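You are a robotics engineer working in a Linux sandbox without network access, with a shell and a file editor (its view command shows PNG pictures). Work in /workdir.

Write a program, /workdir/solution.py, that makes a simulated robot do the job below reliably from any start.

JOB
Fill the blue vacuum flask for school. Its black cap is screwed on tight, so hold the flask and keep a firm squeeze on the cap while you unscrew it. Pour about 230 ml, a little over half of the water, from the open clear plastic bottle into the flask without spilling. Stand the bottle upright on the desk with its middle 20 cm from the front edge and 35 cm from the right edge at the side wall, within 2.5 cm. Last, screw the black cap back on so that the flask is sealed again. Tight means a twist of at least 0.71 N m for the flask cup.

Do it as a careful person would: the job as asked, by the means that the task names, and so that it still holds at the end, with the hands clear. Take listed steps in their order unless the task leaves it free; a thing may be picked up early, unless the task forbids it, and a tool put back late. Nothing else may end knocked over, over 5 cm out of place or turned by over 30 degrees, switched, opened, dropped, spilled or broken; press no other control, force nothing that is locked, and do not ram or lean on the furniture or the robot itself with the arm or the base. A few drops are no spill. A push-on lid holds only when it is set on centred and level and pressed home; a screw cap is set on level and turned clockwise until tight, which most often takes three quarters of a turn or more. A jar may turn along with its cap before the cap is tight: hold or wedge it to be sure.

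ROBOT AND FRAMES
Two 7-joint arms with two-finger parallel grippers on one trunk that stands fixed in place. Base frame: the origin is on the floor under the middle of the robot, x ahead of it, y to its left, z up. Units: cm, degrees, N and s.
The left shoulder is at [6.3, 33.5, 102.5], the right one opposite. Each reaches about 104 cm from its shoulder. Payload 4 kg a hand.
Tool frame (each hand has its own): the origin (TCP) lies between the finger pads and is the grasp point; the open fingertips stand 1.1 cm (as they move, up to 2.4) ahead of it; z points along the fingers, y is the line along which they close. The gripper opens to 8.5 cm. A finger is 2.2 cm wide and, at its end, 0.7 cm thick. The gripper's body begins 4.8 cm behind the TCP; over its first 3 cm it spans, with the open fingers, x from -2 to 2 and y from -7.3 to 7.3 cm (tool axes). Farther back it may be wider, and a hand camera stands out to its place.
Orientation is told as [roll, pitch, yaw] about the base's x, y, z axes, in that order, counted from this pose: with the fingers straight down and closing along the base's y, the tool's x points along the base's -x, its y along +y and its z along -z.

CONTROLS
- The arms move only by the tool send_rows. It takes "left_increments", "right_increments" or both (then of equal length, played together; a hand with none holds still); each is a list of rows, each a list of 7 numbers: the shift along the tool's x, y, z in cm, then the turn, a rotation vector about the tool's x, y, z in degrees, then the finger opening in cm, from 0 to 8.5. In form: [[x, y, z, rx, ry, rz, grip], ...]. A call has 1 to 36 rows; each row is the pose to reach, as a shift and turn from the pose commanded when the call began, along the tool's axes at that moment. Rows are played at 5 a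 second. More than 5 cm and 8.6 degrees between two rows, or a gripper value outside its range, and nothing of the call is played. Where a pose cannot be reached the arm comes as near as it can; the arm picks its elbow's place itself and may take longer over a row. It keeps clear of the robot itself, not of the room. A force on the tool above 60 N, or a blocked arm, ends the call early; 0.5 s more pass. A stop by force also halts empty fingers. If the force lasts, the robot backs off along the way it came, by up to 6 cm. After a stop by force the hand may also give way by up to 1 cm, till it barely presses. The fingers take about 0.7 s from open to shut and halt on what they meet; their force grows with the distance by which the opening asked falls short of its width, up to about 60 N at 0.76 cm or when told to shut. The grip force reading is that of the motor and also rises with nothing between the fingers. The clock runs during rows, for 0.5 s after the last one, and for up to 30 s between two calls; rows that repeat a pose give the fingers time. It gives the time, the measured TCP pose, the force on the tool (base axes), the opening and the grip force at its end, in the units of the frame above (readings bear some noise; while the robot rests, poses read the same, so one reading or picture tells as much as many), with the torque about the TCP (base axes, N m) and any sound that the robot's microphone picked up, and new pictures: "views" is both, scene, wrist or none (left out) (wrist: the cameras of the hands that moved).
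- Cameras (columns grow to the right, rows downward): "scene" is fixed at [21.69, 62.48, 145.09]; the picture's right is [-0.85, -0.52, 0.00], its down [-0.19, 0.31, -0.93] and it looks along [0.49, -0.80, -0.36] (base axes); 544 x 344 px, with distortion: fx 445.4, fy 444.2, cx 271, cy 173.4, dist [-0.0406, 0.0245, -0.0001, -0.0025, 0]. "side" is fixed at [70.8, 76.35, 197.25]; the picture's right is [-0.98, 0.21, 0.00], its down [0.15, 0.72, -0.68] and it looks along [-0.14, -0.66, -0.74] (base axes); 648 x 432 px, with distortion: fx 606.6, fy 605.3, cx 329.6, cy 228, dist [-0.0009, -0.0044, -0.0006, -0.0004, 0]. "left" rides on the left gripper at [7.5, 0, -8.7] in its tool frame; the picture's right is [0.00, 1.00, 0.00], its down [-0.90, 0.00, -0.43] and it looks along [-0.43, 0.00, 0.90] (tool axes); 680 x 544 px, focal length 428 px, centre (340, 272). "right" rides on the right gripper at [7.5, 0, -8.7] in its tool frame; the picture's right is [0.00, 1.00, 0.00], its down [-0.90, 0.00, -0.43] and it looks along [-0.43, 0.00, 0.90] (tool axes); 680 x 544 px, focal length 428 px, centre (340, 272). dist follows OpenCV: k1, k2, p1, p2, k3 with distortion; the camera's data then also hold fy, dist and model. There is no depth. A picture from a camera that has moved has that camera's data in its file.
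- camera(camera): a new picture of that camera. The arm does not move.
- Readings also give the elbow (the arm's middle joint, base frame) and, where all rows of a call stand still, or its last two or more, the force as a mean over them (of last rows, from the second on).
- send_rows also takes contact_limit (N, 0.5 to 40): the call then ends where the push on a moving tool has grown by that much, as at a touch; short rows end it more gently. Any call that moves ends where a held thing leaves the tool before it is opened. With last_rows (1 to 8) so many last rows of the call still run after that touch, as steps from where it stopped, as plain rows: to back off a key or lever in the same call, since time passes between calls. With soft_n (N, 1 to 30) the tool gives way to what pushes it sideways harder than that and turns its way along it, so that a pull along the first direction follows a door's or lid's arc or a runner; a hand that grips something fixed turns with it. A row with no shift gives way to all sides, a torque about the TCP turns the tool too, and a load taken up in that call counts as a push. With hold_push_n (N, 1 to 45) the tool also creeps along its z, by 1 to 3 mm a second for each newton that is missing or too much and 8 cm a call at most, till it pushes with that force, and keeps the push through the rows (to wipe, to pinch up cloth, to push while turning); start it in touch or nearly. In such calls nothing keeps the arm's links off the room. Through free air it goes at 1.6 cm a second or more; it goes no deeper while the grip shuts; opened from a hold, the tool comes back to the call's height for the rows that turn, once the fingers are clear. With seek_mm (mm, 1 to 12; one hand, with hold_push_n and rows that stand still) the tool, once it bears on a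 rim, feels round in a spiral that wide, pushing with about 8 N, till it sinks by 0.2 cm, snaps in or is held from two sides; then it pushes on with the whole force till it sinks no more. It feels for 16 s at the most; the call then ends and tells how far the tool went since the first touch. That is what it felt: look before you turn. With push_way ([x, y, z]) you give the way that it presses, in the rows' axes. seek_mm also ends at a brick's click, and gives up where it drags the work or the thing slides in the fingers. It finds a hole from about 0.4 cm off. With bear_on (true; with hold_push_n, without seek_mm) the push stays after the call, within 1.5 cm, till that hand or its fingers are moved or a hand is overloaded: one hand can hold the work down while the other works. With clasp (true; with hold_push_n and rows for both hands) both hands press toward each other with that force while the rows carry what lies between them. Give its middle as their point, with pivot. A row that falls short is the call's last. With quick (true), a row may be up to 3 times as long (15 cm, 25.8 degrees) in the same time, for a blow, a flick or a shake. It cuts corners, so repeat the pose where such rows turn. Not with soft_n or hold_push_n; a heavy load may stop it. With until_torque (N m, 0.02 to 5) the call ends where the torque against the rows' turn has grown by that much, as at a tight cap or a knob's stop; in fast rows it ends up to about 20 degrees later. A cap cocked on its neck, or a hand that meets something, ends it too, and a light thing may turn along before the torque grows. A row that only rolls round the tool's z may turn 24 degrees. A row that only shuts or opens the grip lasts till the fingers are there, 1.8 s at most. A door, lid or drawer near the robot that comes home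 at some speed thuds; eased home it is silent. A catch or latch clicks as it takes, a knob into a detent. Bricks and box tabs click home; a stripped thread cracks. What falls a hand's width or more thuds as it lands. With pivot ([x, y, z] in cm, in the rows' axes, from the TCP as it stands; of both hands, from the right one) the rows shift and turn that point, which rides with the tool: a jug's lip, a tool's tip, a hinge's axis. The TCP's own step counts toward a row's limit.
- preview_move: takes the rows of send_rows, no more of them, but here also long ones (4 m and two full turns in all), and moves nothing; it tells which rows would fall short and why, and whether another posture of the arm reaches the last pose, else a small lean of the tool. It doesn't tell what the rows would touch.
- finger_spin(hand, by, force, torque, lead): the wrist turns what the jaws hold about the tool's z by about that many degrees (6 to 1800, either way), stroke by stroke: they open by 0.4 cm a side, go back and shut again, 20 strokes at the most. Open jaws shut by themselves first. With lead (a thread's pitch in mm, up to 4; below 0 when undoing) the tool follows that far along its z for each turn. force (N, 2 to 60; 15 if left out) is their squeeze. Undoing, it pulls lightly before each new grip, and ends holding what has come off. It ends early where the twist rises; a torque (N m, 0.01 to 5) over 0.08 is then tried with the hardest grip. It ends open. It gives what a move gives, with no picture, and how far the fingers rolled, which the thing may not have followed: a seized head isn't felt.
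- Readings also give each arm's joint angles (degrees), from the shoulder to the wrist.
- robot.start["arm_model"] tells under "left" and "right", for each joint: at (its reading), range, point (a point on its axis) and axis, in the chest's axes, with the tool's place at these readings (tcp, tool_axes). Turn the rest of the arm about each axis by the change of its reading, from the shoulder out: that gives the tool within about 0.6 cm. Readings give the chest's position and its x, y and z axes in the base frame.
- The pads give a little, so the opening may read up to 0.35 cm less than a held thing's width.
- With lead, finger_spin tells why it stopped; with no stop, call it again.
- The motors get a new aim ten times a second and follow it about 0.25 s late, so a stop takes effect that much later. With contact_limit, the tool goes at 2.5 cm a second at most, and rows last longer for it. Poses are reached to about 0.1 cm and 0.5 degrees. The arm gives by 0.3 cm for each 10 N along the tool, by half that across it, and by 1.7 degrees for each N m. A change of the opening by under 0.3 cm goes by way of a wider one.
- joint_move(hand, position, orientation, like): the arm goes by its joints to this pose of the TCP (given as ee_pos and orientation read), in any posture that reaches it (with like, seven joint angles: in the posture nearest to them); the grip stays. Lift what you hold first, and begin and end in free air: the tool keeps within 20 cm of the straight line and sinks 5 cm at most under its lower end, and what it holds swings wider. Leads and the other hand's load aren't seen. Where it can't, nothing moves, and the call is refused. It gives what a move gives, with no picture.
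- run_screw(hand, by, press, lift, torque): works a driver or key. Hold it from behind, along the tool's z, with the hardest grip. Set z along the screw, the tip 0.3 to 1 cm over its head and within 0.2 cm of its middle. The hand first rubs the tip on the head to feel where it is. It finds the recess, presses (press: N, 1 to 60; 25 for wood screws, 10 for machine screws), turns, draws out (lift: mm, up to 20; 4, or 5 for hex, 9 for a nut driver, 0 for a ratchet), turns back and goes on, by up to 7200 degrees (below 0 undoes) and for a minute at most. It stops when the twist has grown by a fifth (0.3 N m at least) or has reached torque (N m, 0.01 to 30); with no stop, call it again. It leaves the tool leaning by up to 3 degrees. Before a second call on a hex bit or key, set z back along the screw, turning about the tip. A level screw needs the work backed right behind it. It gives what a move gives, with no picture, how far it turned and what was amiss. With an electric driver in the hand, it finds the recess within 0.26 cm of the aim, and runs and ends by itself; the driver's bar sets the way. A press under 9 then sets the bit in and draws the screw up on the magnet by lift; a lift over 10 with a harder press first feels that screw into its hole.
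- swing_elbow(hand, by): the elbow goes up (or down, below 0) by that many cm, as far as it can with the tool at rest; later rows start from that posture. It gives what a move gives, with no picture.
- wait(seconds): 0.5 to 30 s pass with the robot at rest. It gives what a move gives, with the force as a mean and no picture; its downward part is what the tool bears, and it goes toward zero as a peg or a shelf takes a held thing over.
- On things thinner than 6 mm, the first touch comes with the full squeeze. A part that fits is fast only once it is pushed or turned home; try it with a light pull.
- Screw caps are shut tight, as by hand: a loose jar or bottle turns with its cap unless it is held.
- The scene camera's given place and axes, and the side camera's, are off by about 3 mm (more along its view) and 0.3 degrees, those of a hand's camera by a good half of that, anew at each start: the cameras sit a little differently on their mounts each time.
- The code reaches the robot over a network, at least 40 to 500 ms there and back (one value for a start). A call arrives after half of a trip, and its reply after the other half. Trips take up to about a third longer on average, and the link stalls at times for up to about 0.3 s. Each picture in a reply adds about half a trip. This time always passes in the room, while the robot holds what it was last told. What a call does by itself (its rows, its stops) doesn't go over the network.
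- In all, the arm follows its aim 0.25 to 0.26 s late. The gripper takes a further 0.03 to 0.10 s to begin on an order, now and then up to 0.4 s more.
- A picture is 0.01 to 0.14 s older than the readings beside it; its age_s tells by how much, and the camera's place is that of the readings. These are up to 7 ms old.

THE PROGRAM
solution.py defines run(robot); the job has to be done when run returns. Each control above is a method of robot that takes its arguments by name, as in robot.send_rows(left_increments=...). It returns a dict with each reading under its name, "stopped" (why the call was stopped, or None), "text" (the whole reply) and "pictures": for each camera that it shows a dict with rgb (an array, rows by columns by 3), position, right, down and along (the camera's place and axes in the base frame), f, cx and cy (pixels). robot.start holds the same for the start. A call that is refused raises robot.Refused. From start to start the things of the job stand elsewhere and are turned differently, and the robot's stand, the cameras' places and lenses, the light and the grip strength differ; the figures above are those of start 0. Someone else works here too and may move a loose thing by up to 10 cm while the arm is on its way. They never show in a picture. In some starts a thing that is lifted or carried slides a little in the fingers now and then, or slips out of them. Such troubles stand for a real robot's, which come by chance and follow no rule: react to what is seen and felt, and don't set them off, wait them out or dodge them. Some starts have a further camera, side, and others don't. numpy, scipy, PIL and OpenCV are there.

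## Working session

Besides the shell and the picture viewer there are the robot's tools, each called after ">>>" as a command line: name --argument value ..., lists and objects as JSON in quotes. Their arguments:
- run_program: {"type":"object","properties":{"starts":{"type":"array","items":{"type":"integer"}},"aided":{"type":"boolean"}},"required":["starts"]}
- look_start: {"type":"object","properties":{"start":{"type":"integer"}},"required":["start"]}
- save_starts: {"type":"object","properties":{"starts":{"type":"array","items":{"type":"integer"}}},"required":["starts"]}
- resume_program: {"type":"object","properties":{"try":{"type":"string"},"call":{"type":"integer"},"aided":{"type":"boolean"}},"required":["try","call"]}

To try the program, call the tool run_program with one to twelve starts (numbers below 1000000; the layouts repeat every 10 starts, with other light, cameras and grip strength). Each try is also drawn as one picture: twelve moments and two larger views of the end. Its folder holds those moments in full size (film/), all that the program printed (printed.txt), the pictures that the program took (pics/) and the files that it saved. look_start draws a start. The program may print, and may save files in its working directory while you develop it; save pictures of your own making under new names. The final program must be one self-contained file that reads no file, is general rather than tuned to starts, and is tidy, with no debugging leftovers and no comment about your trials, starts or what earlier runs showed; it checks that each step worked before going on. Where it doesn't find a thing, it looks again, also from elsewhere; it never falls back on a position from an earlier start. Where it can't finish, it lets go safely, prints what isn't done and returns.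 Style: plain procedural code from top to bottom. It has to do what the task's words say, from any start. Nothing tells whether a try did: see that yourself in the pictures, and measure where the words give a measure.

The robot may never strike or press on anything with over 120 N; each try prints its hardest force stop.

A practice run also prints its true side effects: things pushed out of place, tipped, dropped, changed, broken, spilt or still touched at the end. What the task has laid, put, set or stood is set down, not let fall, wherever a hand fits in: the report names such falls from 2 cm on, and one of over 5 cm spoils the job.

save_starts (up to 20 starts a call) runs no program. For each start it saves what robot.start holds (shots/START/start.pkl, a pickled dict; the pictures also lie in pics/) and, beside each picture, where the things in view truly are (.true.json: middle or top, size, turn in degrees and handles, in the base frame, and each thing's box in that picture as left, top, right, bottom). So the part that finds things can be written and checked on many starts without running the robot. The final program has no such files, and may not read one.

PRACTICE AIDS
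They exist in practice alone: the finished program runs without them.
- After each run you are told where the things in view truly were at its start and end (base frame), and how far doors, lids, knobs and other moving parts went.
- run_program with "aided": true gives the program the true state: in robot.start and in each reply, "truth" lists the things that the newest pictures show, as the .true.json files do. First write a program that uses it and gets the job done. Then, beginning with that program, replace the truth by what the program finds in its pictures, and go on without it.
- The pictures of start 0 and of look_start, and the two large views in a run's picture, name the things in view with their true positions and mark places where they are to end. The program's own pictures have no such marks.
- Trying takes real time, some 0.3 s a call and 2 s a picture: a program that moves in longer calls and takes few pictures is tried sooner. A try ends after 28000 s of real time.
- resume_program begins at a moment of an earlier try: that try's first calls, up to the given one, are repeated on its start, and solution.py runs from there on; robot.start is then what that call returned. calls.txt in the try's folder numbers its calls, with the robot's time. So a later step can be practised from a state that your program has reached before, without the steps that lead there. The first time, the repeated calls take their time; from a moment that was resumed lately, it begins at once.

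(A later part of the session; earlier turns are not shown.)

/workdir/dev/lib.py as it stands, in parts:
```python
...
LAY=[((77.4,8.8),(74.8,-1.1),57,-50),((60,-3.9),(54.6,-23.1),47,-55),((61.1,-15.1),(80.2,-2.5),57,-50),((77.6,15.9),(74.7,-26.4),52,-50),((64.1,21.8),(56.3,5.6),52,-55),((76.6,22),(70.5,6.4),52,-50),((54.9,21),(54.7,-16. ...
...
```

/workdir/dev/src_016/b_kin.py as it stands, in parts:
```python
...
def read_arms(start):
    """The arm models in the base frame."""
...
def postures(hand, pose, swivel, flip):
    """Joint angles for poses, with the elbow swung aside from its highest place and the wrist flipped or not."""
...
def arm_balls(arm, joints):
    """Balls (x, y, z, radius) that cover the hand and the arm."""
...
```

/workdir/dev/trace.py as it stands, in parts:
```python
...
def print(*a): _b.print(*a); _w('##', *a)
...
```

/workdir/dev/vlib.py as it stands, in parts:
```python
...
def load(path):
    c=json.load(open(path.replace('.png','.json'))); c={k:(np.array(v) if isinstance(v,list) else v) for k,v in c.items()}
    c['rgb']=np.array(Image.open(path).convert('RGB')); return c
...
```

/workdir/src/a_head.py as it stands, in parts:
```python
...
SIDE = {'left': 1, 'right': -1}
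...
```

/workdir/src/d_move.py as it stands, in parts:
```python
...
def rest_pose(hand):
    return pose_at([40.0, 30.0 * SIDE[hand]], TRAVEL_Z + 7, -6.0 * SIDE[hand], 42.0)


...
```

View /tmp/m1.png

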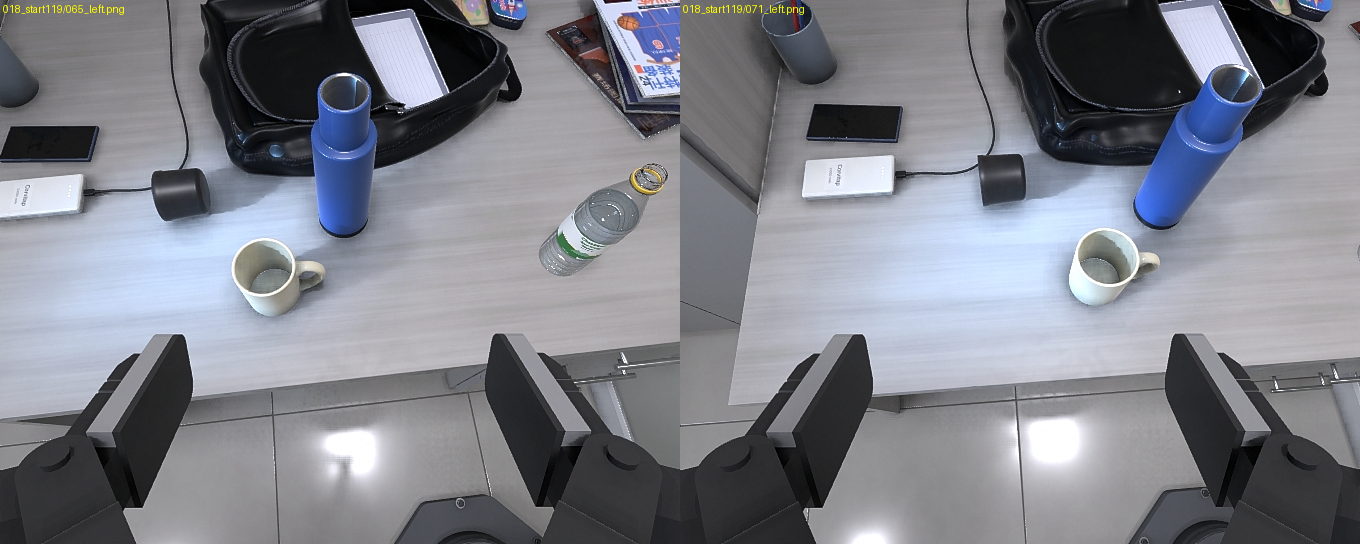

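```bash
cd /workdir && cat > dev/t_start.py <<'EOF'
exec(open('/workdir/dev/lib.py').read())
exec(open('/workdir/src/d_move.py').read())
for d in sorted(glob.glob('/workdir/shots/*'),key=lambda d:int(d.split('/')[-1])):
    s=int(d.split('/')[-1]); st=pickle.load(open(d+'/start.pkl','rb')); arms=read_arms(st); o=f'{s} wall {LAY[s%10][3]}'
    for hand in SIDE:
        q=np.array(st[hand+'_joint angles']); goal=postures(hand,rest_pose(hand)[None],np.zeros(1),False)[0]
        Q=q+(goal-q)*np.linspace(0,1,30)[:,None]; B=arm_balls(arms[hand],Q)
        out=(SIDE[hand]*B[...,1]+B[...,3]).max(1)
        o+=f' | {np.round(st[hand+"_ee_pos"])} {np.round(q)} out {out[0]:.0f} {out.max():.0f} {out[-1]:.0f}' if hand=='right' else f' L {np.round(q)} out {out.max():.0f}'
    print(o)
EOF
python3 dev/t_start.py; head -8 runs/018_start102/calls.txt; cat runs/018_start102/pics/000_right.json
```

```text
0 wall -50 L [ 30.   4.  -1.  65.   0. 110. 149.] out 43 | [ 34. -15. 124.] [ 29.   6.  -3.  64.   0. 110. 148.] out 40 43 42
1 wall -55 L [ 45.  17.   7.  49.  -2. 114. 141.] out 43 | [ 32. -20. 124.] [ 36.  -1.  10.  71.   0. 110. 153.] out 41 44 42
2 wall -50 L [ 35.  13.  -5.  54.   1. 112. 141.] out 43 | [ 30. -22. 124.] [ 93. -10.  54.  75.   9. 111. 144.] out 47 51 42
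3 wall -50 L [ 30.   4.  -1.  66.   0. 110. 149.] out 43 | [ 35. -15. 124.] [ 30.   6.  -3.  63.   0. 111. 147.] out 40 43 42
4 wall -55 L [ 60.  -5.  31.  74.   3. 110. 152.] out 47 | [ 37.  -6. 124.] [ 41.  18.   0.  48.   0. 114. 139.] out 40 43 42
5 wall -50 L [ 28.   1.   1.  69.   0. 110. 152.] out 43 | [ 37.  -6. 124.] [ 41.  18.  -0.  49.   0. 114. 139.] out 40 43 42
6 wall -50 L [ 42.  -1.  16.  71.   0. 110. 153.] out 45 | [ 36.  -9. 124.] [ 35.  13.  -4.  55.   1. 112. 142.] out 40 43 42
7 wall -50 L [ 91. -26.  50.  78.  22. 118. 147.] out 58 | [ 38.  -3. 124.] [ 44.  21.   1.  43.  -0. 116. 137.] out 40 43 42
8 wall -50 L [ 27.   1.  -1.  69.   0. 110. 152.] out 43 | [ 36. -10. 124.] [ 35.  12.  -2.  56.   1. 112. 142.] out 40 43 42
9 wall -50 L [ 64.  -6.  34.  74.   4. 110. 152.] out 47 | [ 36. -10. 124.] [ 35.  13.  -3.  55.   1. 112. 142.] out 40 43 42
10 wall -50 L [ 29.   6.  -3.  64.   0. 110. 148.] out 43 | [ 36. -11. 124.] [ 36.  11.  -0.  57.   0. 112. 144.] out 40 43 42
11 wall -55 L [ 28.  11. -11.  58.   2. 111. 142.] out 43 | [ 29. -23. 124.] [ 86. -12.  47.  76.   9. 111. 144.] out 48 51 42
12 wall -50 L [ 41.  19.  -1.  47.   0. 114. 138.] out 43 | [ 33. -19. 124.] [ 28.   1.   0.  69.   0. 110. 152.] out 40 43 42
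13 wall -50 L [ -34.    8.   14.   62.   -2.  111. -134.] out 65 | [ 36. -11. 124.] [ 36.  11.  -0.  57.   0. 112. 144.] out 40 43 42
14 wall -55 L [ 49.  -2.  23.  67.   1. 115. 154.] out 45 | [ 37.  -7. 124.] [ 40.  16.  -0.  50.   0. 113. 140.] out 40 43 42
15 wall -50 L [ 72.  -5.  42.  74.   4. 110. 150.] out 48 | [ 36.  -9. 124.] [ 35.  13.  -4.  55.   1. 112. 141.] out 40 43 42
16 wall -50 L [ 26.   4.  -5.  61.   0. 115. 150.] out 43 | [ 35. -13. 124.] [ 31.   8.  -4.  61.   1. 111. 145.] out 40 43 42
17 wall -50 L [ 27. -11.   8.  73.   2. 118. 162.] out 44 | [ 50. -34. 113.] [  37.   23.   61.   72.  -20.   96. -160.] out 41 46 42
18 wall -50 L [ 31.   1.   3.  69.  -0. 110. 152.] out 43 | [ 35. -13. 127.] [ 28.  10.  -9.  53.   2. 117. 144.] out 40 43 42
19 wall -50 L [ 31.   1.   3.  69.  -0. 110. 152.] out 43 | [ 36. -10. 124.] [ 36.  12.  -2.  56.   0. 112. 143.] out 40 43 42
20 wall -50 L [ 31.   5.  -1.  64.   0. 110. 148.] out 43 | [ 36. -11. 124.] [ 33.  10.  -4.  58.   1. 111. 144.] out 40 43 42
21 wall -55 L [ 35.  16.  -8.  51.   3. 113. 138.] out 43 | [ 32. -20. 124.] [ 42.  -2.  15.  71.   0. 110. 153.] out 41 45 42
22 wall -50 L [ 33.  15. -10.  52.   3. 113. 139.] out 43 | [ 31. -22. 124.] [ 88.  -8.  53.  74.   7. 111. 147.] out 45 49 42
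23 wall -50 L [ -27.    8.   22.   62.   -3.  111. -132.] out 65 | [ 35. -15. 124.] [ 29.   6.  -4.  63.   0. 110. 147.] out 40 43 42
24 wall -55 L [ 68.  -4.  39.  68.   2. 114. 152.] out 47 | [ 37.  -6. 124.] [ 40.  17.  -0.  50.   0. 114. 140.] out 40 43 42
25 wall -50 L [ 22.   6. -10.  58.   1. 116. 149.] out 43 | [ 36. -10. 124.] [ 34.  12.  -4.  56.   1. 112. 142.] out 40 43 42
26 wall -50 L [ 28.   6.  -5.  64.   0. 110. 148.] out 43 | [ 36. -10. 124.] [ 35.  13.  -3.  55.   1. 112. 142.] out 40 43 42
27 wall -50 L [ 47.  -5.  39.  74.   3. 110. 173.] out 45 | [ 38.  -2. 124.] [ 44.  23.   0.  41.   0. 116. 136.] out 40 43 42
28 wall -50 L [ -24.    8.   28.   62.   -4.  111. -130.] out 65 | [ 34. -16. 124.] [ 29.   5.  -3.  65.   0. 110. 149.] out 40 43 42
29 wall -50 L [ 28.   2.  -1.  68.   0. 110. 151.] out 43 | [ 37.  -7. 124.] [ 40.  16.  -1.  50.   0. 113. 140.] out 40 43 42
30 wall -50 L [ 28.   8.  -7.  61.   1. 111. 145.] out 43 | [ 36. -10. 124.] [ 36.  12.  -2.  56.   0. 112. 143.] out 40 43 42
37 wall -50 L [ 63.  -7.  51.  74.   6. 110. 170.] out 47 | [ 38.  -0. 124.] [ 46.  25.  -0.  37.   0. 118. 134.] out 40 43 42
1 1.0 s send_rows
2 2.0 s send_rows
3 9.8 s joint_move
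4 10.8 s send_rows
5 11.9 s send_rows
6 19.9 s joint_move
7 20.2 s camera
8 20.8 s camera
{"position": [22.3, -22.95, 135.72], "right": [-0.0008, 1.0, 0.0007], "down": [0.9026, 0.0003, 0.4305], "along": [0.4305, 0.0009, -0.9026], "f": 427.6, "cx": 340.0, "cy": 272.0, "age_s": 0.038}
```

>>> save_starts --starts '[102,106,119,200,201,202,203,204,205,206,207,208,209,212,216,222,226,229,232,236]'

```text
shots/102: start.pkl, pics/000_scene.true.json, pics/000_right.true.json, pics/000_left.true.json, pics/000_side.true.json
shots/106: start.pkl, pics/000_scene.true.json, pics/000_right.true.json, pics/000_left.true.json, pics/000_side.true.json
shots/119: start.pkl, pics/000_scene.true.json, pics/000_right.true.json, pics/000_left.true.json, pics/000_side.true.json
shots/200: start.pkl, pics/000_scene.true.json, pics/000_right.true.json, pics/000_left.true.json, pics/000_side.true.json
shots/201: start.pkl, pics/000_scene.true.json, pics/000_right.true.json, pics/000_left.true.json, pics/000_side.true.json
shots/202: start.pkl, pics/000_scene.true.json, pics/000_right.true.json, pics/000_left.true.json, pics/000_side.true.json
shots/203: start.pkl, pics/000_scene.true.json, pics/000_right.true.json, pics/000_left.true.json, pics/000_side.true.json
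shots/204: start.pkl, pics/000_scene.true.json, pics/000_right.true.json, pics/000_left.true.json, pics/000_side.true.json
shots/205: start.pkl, pics/000_scene.true.json, pics/000_right.true.json, pics/000_left.true.json, pics/000_side.true.json
shots/206: start.pkl, pics/000_scene.true.json, pics/000_right.true.json, pics/000_left.true.json, pics/000_side.true.json
shots/207: start.pkl, pics/000_scene.true.json, pics/000_right.true.json, pics/000_left.true.json, pics/000_side.true.json
shots/208: start.pkl, pics/000_scene.true.json, pics/000_right.true.json, pics/000_left.true.json, pics/000_side.true.json
shots/209: start.pkl, pics/000_scene.true.json, pics/000_right.true.json, pics/000_left.true.json, pics/000_side.true.json
shots/212: start.pkl, pics/000_scene.true.json, pics/000_right.true.json, pics/000_left.true.json, pics/000_side.true.json
shots/216: start.pkl, pics/000_scene.true.json, pics/000_right.true.json, pics/000_left.true.json, pics/000_side.true.json
shots/222: start.pkl, pics/000_scene.true.json, pics/000_right.true.json, pics/000_left.true.json, pics/000_side.true.json
shots/226: start.pkl, pics/000_scene.true.json, pics/000_right.true.json, pics/000_left.true.json, pics/000_side.true.json
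shots/229: start.pkl, pics/000_scene.true.json, pics/000_right.true.json, pics/000_left.true.json, pics/000_side.true.json
shots/232: start.pkl, pics/000_scene.true.json, pics/000_right.true.json, pics/000_left.true.json, pics/000_side.true.json
shots/236: start.pkl, pics/000_scene.true.json, pics/000_right.true.json, pics/000_left.true.json, pics/000_side.true.json
```

```bash
cd /workdir && ls && cat build.sh && cat src/a_head.py src/b_kin.py
```

```text
build.sh
dev
pics
runs
shots
solution.py
src
start0
#!/bin/bash
cd /workdir; cat src/a_head.py src/b_kin.py src/c_plan.py src/e_see.py src/d_move.py src/f_job.py > solution.py
[ "$1" = dev ] && cat dev/trace.py >> solution.py
python -m pyflakes solution.py 2>/dev/null; python -c "import ast;ast.parse(open('/workdir/solution.py').read())"; wc -l solution.py
"""Fills the vacuum flask from the water bottle, stands the bottle at its place and seals the flask.

Lengths are in cm, angles in degrees, forces in N, all in the robot's base frame.
A pose is [x, y, z, yaw, pitch, tilt, roll]: the fingers head towards yaw and dip by pitch with the
camera uppermost; tilt leans the hand about its level heading and roll turns it about the fingers.
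"""
import cv2
import numpy as np
from scipy.ndimage import map_coordinates
from scipy.spatial.transform import Rotation

# The job
POUR_ML = 230.0
GOAL_FROM_FRONT, GOAL_FROM_RIGHT = 20.0, 35.0
POUR_SHORTFALL = 18.0
GOAL_TOLERANCE = 1.5
SEAL_TORQUE, LEAST_SEAL_TORQUE, LEAST_SEAL_TURN = 0.95, 0.8, 200
MOST_ROUNDS = 8

# The things; heights count from the desk top, outlines are (height, radius) pairs
DESK_Z = 78.0
DESK_FREE_DEPTH, DESK_WIDTH, CLUTTER_HEIGHT, SEAM_WIDTH = 31.0, 135.0, 15.0, 0.6
FLASK_RADIUS, FLASK_RIM = 3.8, 25.3
CAP_RADIUS, CAP_HEIGHT, CAP_SEAT = 3.65, 6.6, 19.9
BOTTLE_RADIUS, BOTTLE_HEIGHT, LIP_RADIUS = 3.2, 21.3, 1.2
BULK = {'flask': [(3.9, 26.6)], 'bottle': [(3.3, 15.5), (1.9, 21.4)], 'cap': [(4.5, 7.4)],
        'mug': [(7.5, 9.6)], 'lid': [(1.8, 1.5)]}

CAP_OUTLINE = [(0.0, 3.57), (5.72, 3.44), (6.28, 3.24), (6.5, 2.72), (6.6, 2.0)]
RING_HEIGHT, RING_RADIUS = 19.9, 1.55
SQUEEZED_SHARE = 0.92  # of its width, that the bottle keeps between the fingers
# What a thing's edges look like: outline, colour, and whether it has more (1), less (-1) or either (0) of it
EDGES = {'flask': [([(1.2, 3.8), (19.2, 3.8)], 'blue', 1)],
         'neck': [([(25.15, 2.73)], 'blue', 1), ([(25.3, 2.5)], 'blue', -1)],
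         'bottle': [([(RING_HEIGHT - 0.17, 1.53), (RING_HEIGHT + 0.17, 1.53)], 'yellow', 1)],
         'cap': [(CAP_OUTLINE, 'dark', 0)],
         'mug': [([(0.5, 3.8), (9.3, 4.1)], 'cream', 1)]}
CLEAR_STEP = {'blue': 0.07, 'yellow': 0.08, 'dark': 0.14, 'cream': 0.025}
FINGER_AREA = np.array([[0, 544], [0, 415], [50, 405], [135, 322], [205, 322], [205, 410], [150, 544]])

GRIP_WIDTH = {'flask': 7.4, 'cap': 7.25, 'bottle': 5.7}
THREAD_PITCH = 0.3
ML_PER_NEWTON = 101.9
# The bottle, tilted by this much, keeps this weight, and loses so much more with each further degree
BRIM_TILT, BRIM_WEIGHT, WEIGHT_PER_DEGREE = 79.0, 4.12, 0.21
READY_TILT, MOST_TILT, RUN_ON_ML = 62.0, 100.0, 11.0

# The grasps
OPEN, SHUT = 8.5, 0.0
CAP_GRIP_HEIGHT, BOTTLE_GRIP_HEIGHT = 4.0, 12.0
STANDOFF = 10.0
TRAVEL_Z = DESK_Z + 40.0
CAP_CARRY_Z = DESK_Z + FLASK_RIM + CAP_GRIP_HEIGHT + 2.5

# The robot
SIDE = {'left': 1, 'right': -1}
OTHER = {'left': 'right', 'right': 'left'}
SHOULDER = np.array([6.0, 33.0, 102.5])
UPPER_ARM, FOREARM, WRIST_TO_TCP = 42.1, 31.45, 30.95
MAST_XY, MAST_RADIUS = np.array([-6.0, 0.0]), 5.0
HAND_BALLS = np.array(
    [[0, s * y, z, r] for s in (-1, 1) for y, z, r in [(4.7, 0.1, 1.2), (4.9, -1.8, 1.3), (5.1, -4.2, 2.2), (4.9, -7.2, 2.4)]]
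    + [[5.6, s * 2.4, -14.3, 2.6] for s in (-1, 1)]
    + [[8.0, 0, -9.6, 2.4], [5.0, 0, -9.6, 2.2], [-3.6, 0, -10.0, 2.4], [0, 0, -8.5, 3.8], [0, 0, -12.5, 4.1],
       [0, 0, -17.0, 4.6], [0, 0, -22.0, 4.6], [0, 0, -26.5, 4.7], [0, 0, -31.0, 5.4]])
UP = np.array([0.0, 0.0, 1.0])
LEVEL_TOOL = np.array([[0.0, 0.0, 1.0], [0.0, -1.0, 0.0], [1.0, 0.0, 0.0]])
DOWNWARD_TOOL = np.diag([-1.0, 1.0, -1.0])


class Setback(Exception):
    """A step did not work; the scene has to be looked at anew."""


class Stuck(Exception):
    """The job cannot be finished."""


# ---------------------------------------------------------------- poses and arms

def norm(v):
    return np.linalg.norm(v, axis=-1)


def unit(v):
    return v / np.maximum(norm(v), 1e-9)[..., None]


def heading(yaw):
    return np.stack([np.cos(np.radians(yaw)), np.sin(np.radians(yaw))], -1)


def spin(axis, angle):
    """Rotation matrices about one axis."""
    k = np.cross(np.eye(3), axis)
    a = np.radians(angle)[..., None, None]
    return np.eye(3) + np.sin(a) * k + (1 - np.cos(a)) * (k @ k)


def pose_at(xy, z, yaw, pitch, tilt=0.0, roll=0.0):
    xy = np.asarray(xy, float)
    return np.stack(np.broadcast_arrays(xy[..., 0], xy[..., 1], z, yaw, pitch, tilt, roll), -1)


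def changed(pose, **values):
    pose = pose.copy()
    for name, value in values.items():
        pose[..., ('x', 'y', 'z', 'yaw', 'pitch', 'tilt', 'roll').index(name)] = value
    return pose


def shifted(pose, shift):
    pose = pose.copy()
    pose[..., :np.shape(shift)[-1]] += shift
    return pose


def load_axes(pose):
    """Axes of a thing that was gripped upright: ahead, left and along its own axis."""
    return spin(UP, pose[..., 3]) @ spin([1, 0, 0], pose[..., 5])


def tool_axes(pose):
    return load_axes(pose) @ spin([0, 1, 0], pose[..., 4]) @ LEVEL_TOOL @ spin(UP, pose[..., 6])


def backed(pose, distance=STANDOFF):
    return shifted(pose, -distance * tool_axes(pose)[..., 2])


def between(start, end, cm, deg):
    """Poses from start (left out) to end, in steps of at most cm and deg."""
    way = end - start
    steps = max(1, int(np.ceil(max(np.max(norm(way[..., :3])) / cm, np.max(np.abs(way[..., 3:]).sum(-1)) / deg))))
    return [start + way * k / steps for k in range(1, steps + 1)]


def read_arms(start):
    """The arm models in the base frame."""
    chest, axes = np.array(start['chest position']), np.array(start['chest axes'])
    return {hand: {'at': np.array(m['at']), 'range': np.array(m['range']),
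                   'point': chest + np.array(m['point']) @ axes, 'axis': unit(np.array(m['axis']) @ axes),
                   'tcp': chest + np.array(m['tcp']) @ axes, 'tool': (np.array(m['tool_axes']) @ axes).T}
            for hand, m in start['arm_model'].items() if hand in SIDE}


def chain(arm, joints):
    """TCP, tool axes, joint points and joint axes for rows of joint angles."""
    turn, shift = np.tile(np.eye(3), (len(joints), 1, 1)), np.zeros((len(joints), 3))
    points, axes = [], []
    for i in range(7):
        points.append(turn @ arm['point'][i] + shift)
        axes.append(turn @ arm['axis'][i])
        turn = turn @ spin(arm['axis'][i], joints[:, i] - arm['at'][i])
        shift = points[-1] - turn @ arm['point'][i]
    return turn @ arm['tcp'] + shift, turn @ arm['tool'], np.stack(points, 1), np.stack(axes, 1)


def follow(arm, joints, pose):
    """Joint angles after the least joint motion to a nearby pose, and how far short they fall."""
    wanted = tool_axes(pose)
    for _ in range(2):
        tcp, tool, points, axes = chain(arm, joints)
        jacobian = np.concatenate([np.cross(axes, tcp[:, None] - points) / 100, axes], -1)
        error = np.concatenate([(pose[:, :3] - tcp) / 100, np.cross(tool, wanted, axis=1).sum(-1) / 2], -1)
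        damped = jacobian.transpose(0, 2, 1) @ jacobian + 1e-4 * np.eye(6)
        joints = joints + np.degrees((jacobian @ np.linalg.solve(damped, error[..., None]))[..., 0])
    return joints, 100 * norm(error[:, :3]) + 30 * norm(error[:, 3:])


def postures(hand, pose, swivel, flip):
    """Joint angles for poses, with the elbow swung aside from its highest place and the wrist flipped or not."""
    mirror = np.array([1.0, SIDE[hand], 1.0])
    tool = tool_axes(pose) * mirror * mirror[:, None]
    to_wrist = pose[:, :3] * mirror - WRIST_TO_TCP * tool[:, :, 2] - SHOULDER
    span = np.clip(norm(to_wrist), UPPER_ARM - FOREARM + 1, UPPER_ARM + FOREARM - 0.1)[:, None]
    along = unit(to_wrist)
    above = unit(UP - along * along[:, 2:])
    outward = above * heading(swivel)[:, :1] + np.cross(above, along) * heading(swivel)[:, 1:]
    reach = (UPPER_ARM ** 2 - FOREARM ** 2 + span ** 2) / (2 * span)
    elbow = reach * along + np.sqrt(UPPER_ARM ** 2 - reach ** 2) * outward
    upper, fore = unit(elbow), unit(span * along - elbow)
    hinge = unit(np.cross(upper, fore))

    def ball_joint(matrix, flipped):
        bend = np.degrees(np.arccos(np.clip(matrix[:, 2, 2], -1, 1)))
        sign = np.where((matrix[:, 0, 2] < 0) != flipped, -1.0, 1.0)
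        return (np.degrees(np.arctan2(sign * matrix[:, 1, 2], sign * matrix[:, 0, 2])), sign * bend,
                np.degrees(np.arctan2(sign * matrix[:, 2, 1], -sign * matrix[:, 2, 0])))

    q1, q2, q3 = ball_joint(np.stack([np.cross(hinge, upper), hinge, upper], -1), False)
    q5, q6, q7 = ball_joint(np.stack([np.cross(hinge, fore), hinge, fore], 1) @ tool * [-1, -1, 1], flip)
    return np.stack([-q1, q2, q3, np.degrees(np.arccos((upper * fore).sum(-1))), q5, q6, q7], -1)


def arm_balls(arm, joints):
    """Balls (x, y, z, radius) that cover the hand and the arm."""
    tcp, tool, points, _ = chain(arm, joints)
    shoulder, elbow, wrist = points[:, 1:2], points[:, 3:4], points[:, 5:6]
    share = np.array([0.0, 0.2, 0.4, 0.6, 0.8])[:, None]
    centres = np.concatenate([tcp[:, None] + HAND_BALLS[:, :3] @ tool.transpose(0, 2, 1),
                              elbow + (wrist - elbow) * share, shoulder + (elbow - shoulder) * share,
                              shoulder - 12 * UP], 1)
    radii = np.concatenate([HAND_BALLS[:, 3], [7.0, 5.5, 5.0, 5.0, 5.0], [6.5, 5.5, 5.5, 5.5, 5.5], [5.5]])
    return np.concatenate([centres, np.broadcast_to(radii[:, None], (len(joints), len(radii), 1))], -1)


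def load_balls(load, pose):
    """Balls that cover the thing in the hand."""
    sizes = np.array([(-0.7, 4.5)] if load == 'cap' else [(-9.5, 3.6), (-6, 3.5), (-2.5, 3.5), (1, 3.4), (4.5, 2.5), (8, 1.9)])
    axis = load_axes(pose)[:, None, :, 2]
    return np.concatenate([pose[:, None, :3] + axis * sizes[:, :1], np.ones((len(pose), 1, 1)) * sizes[:, 1:]], -1)
```

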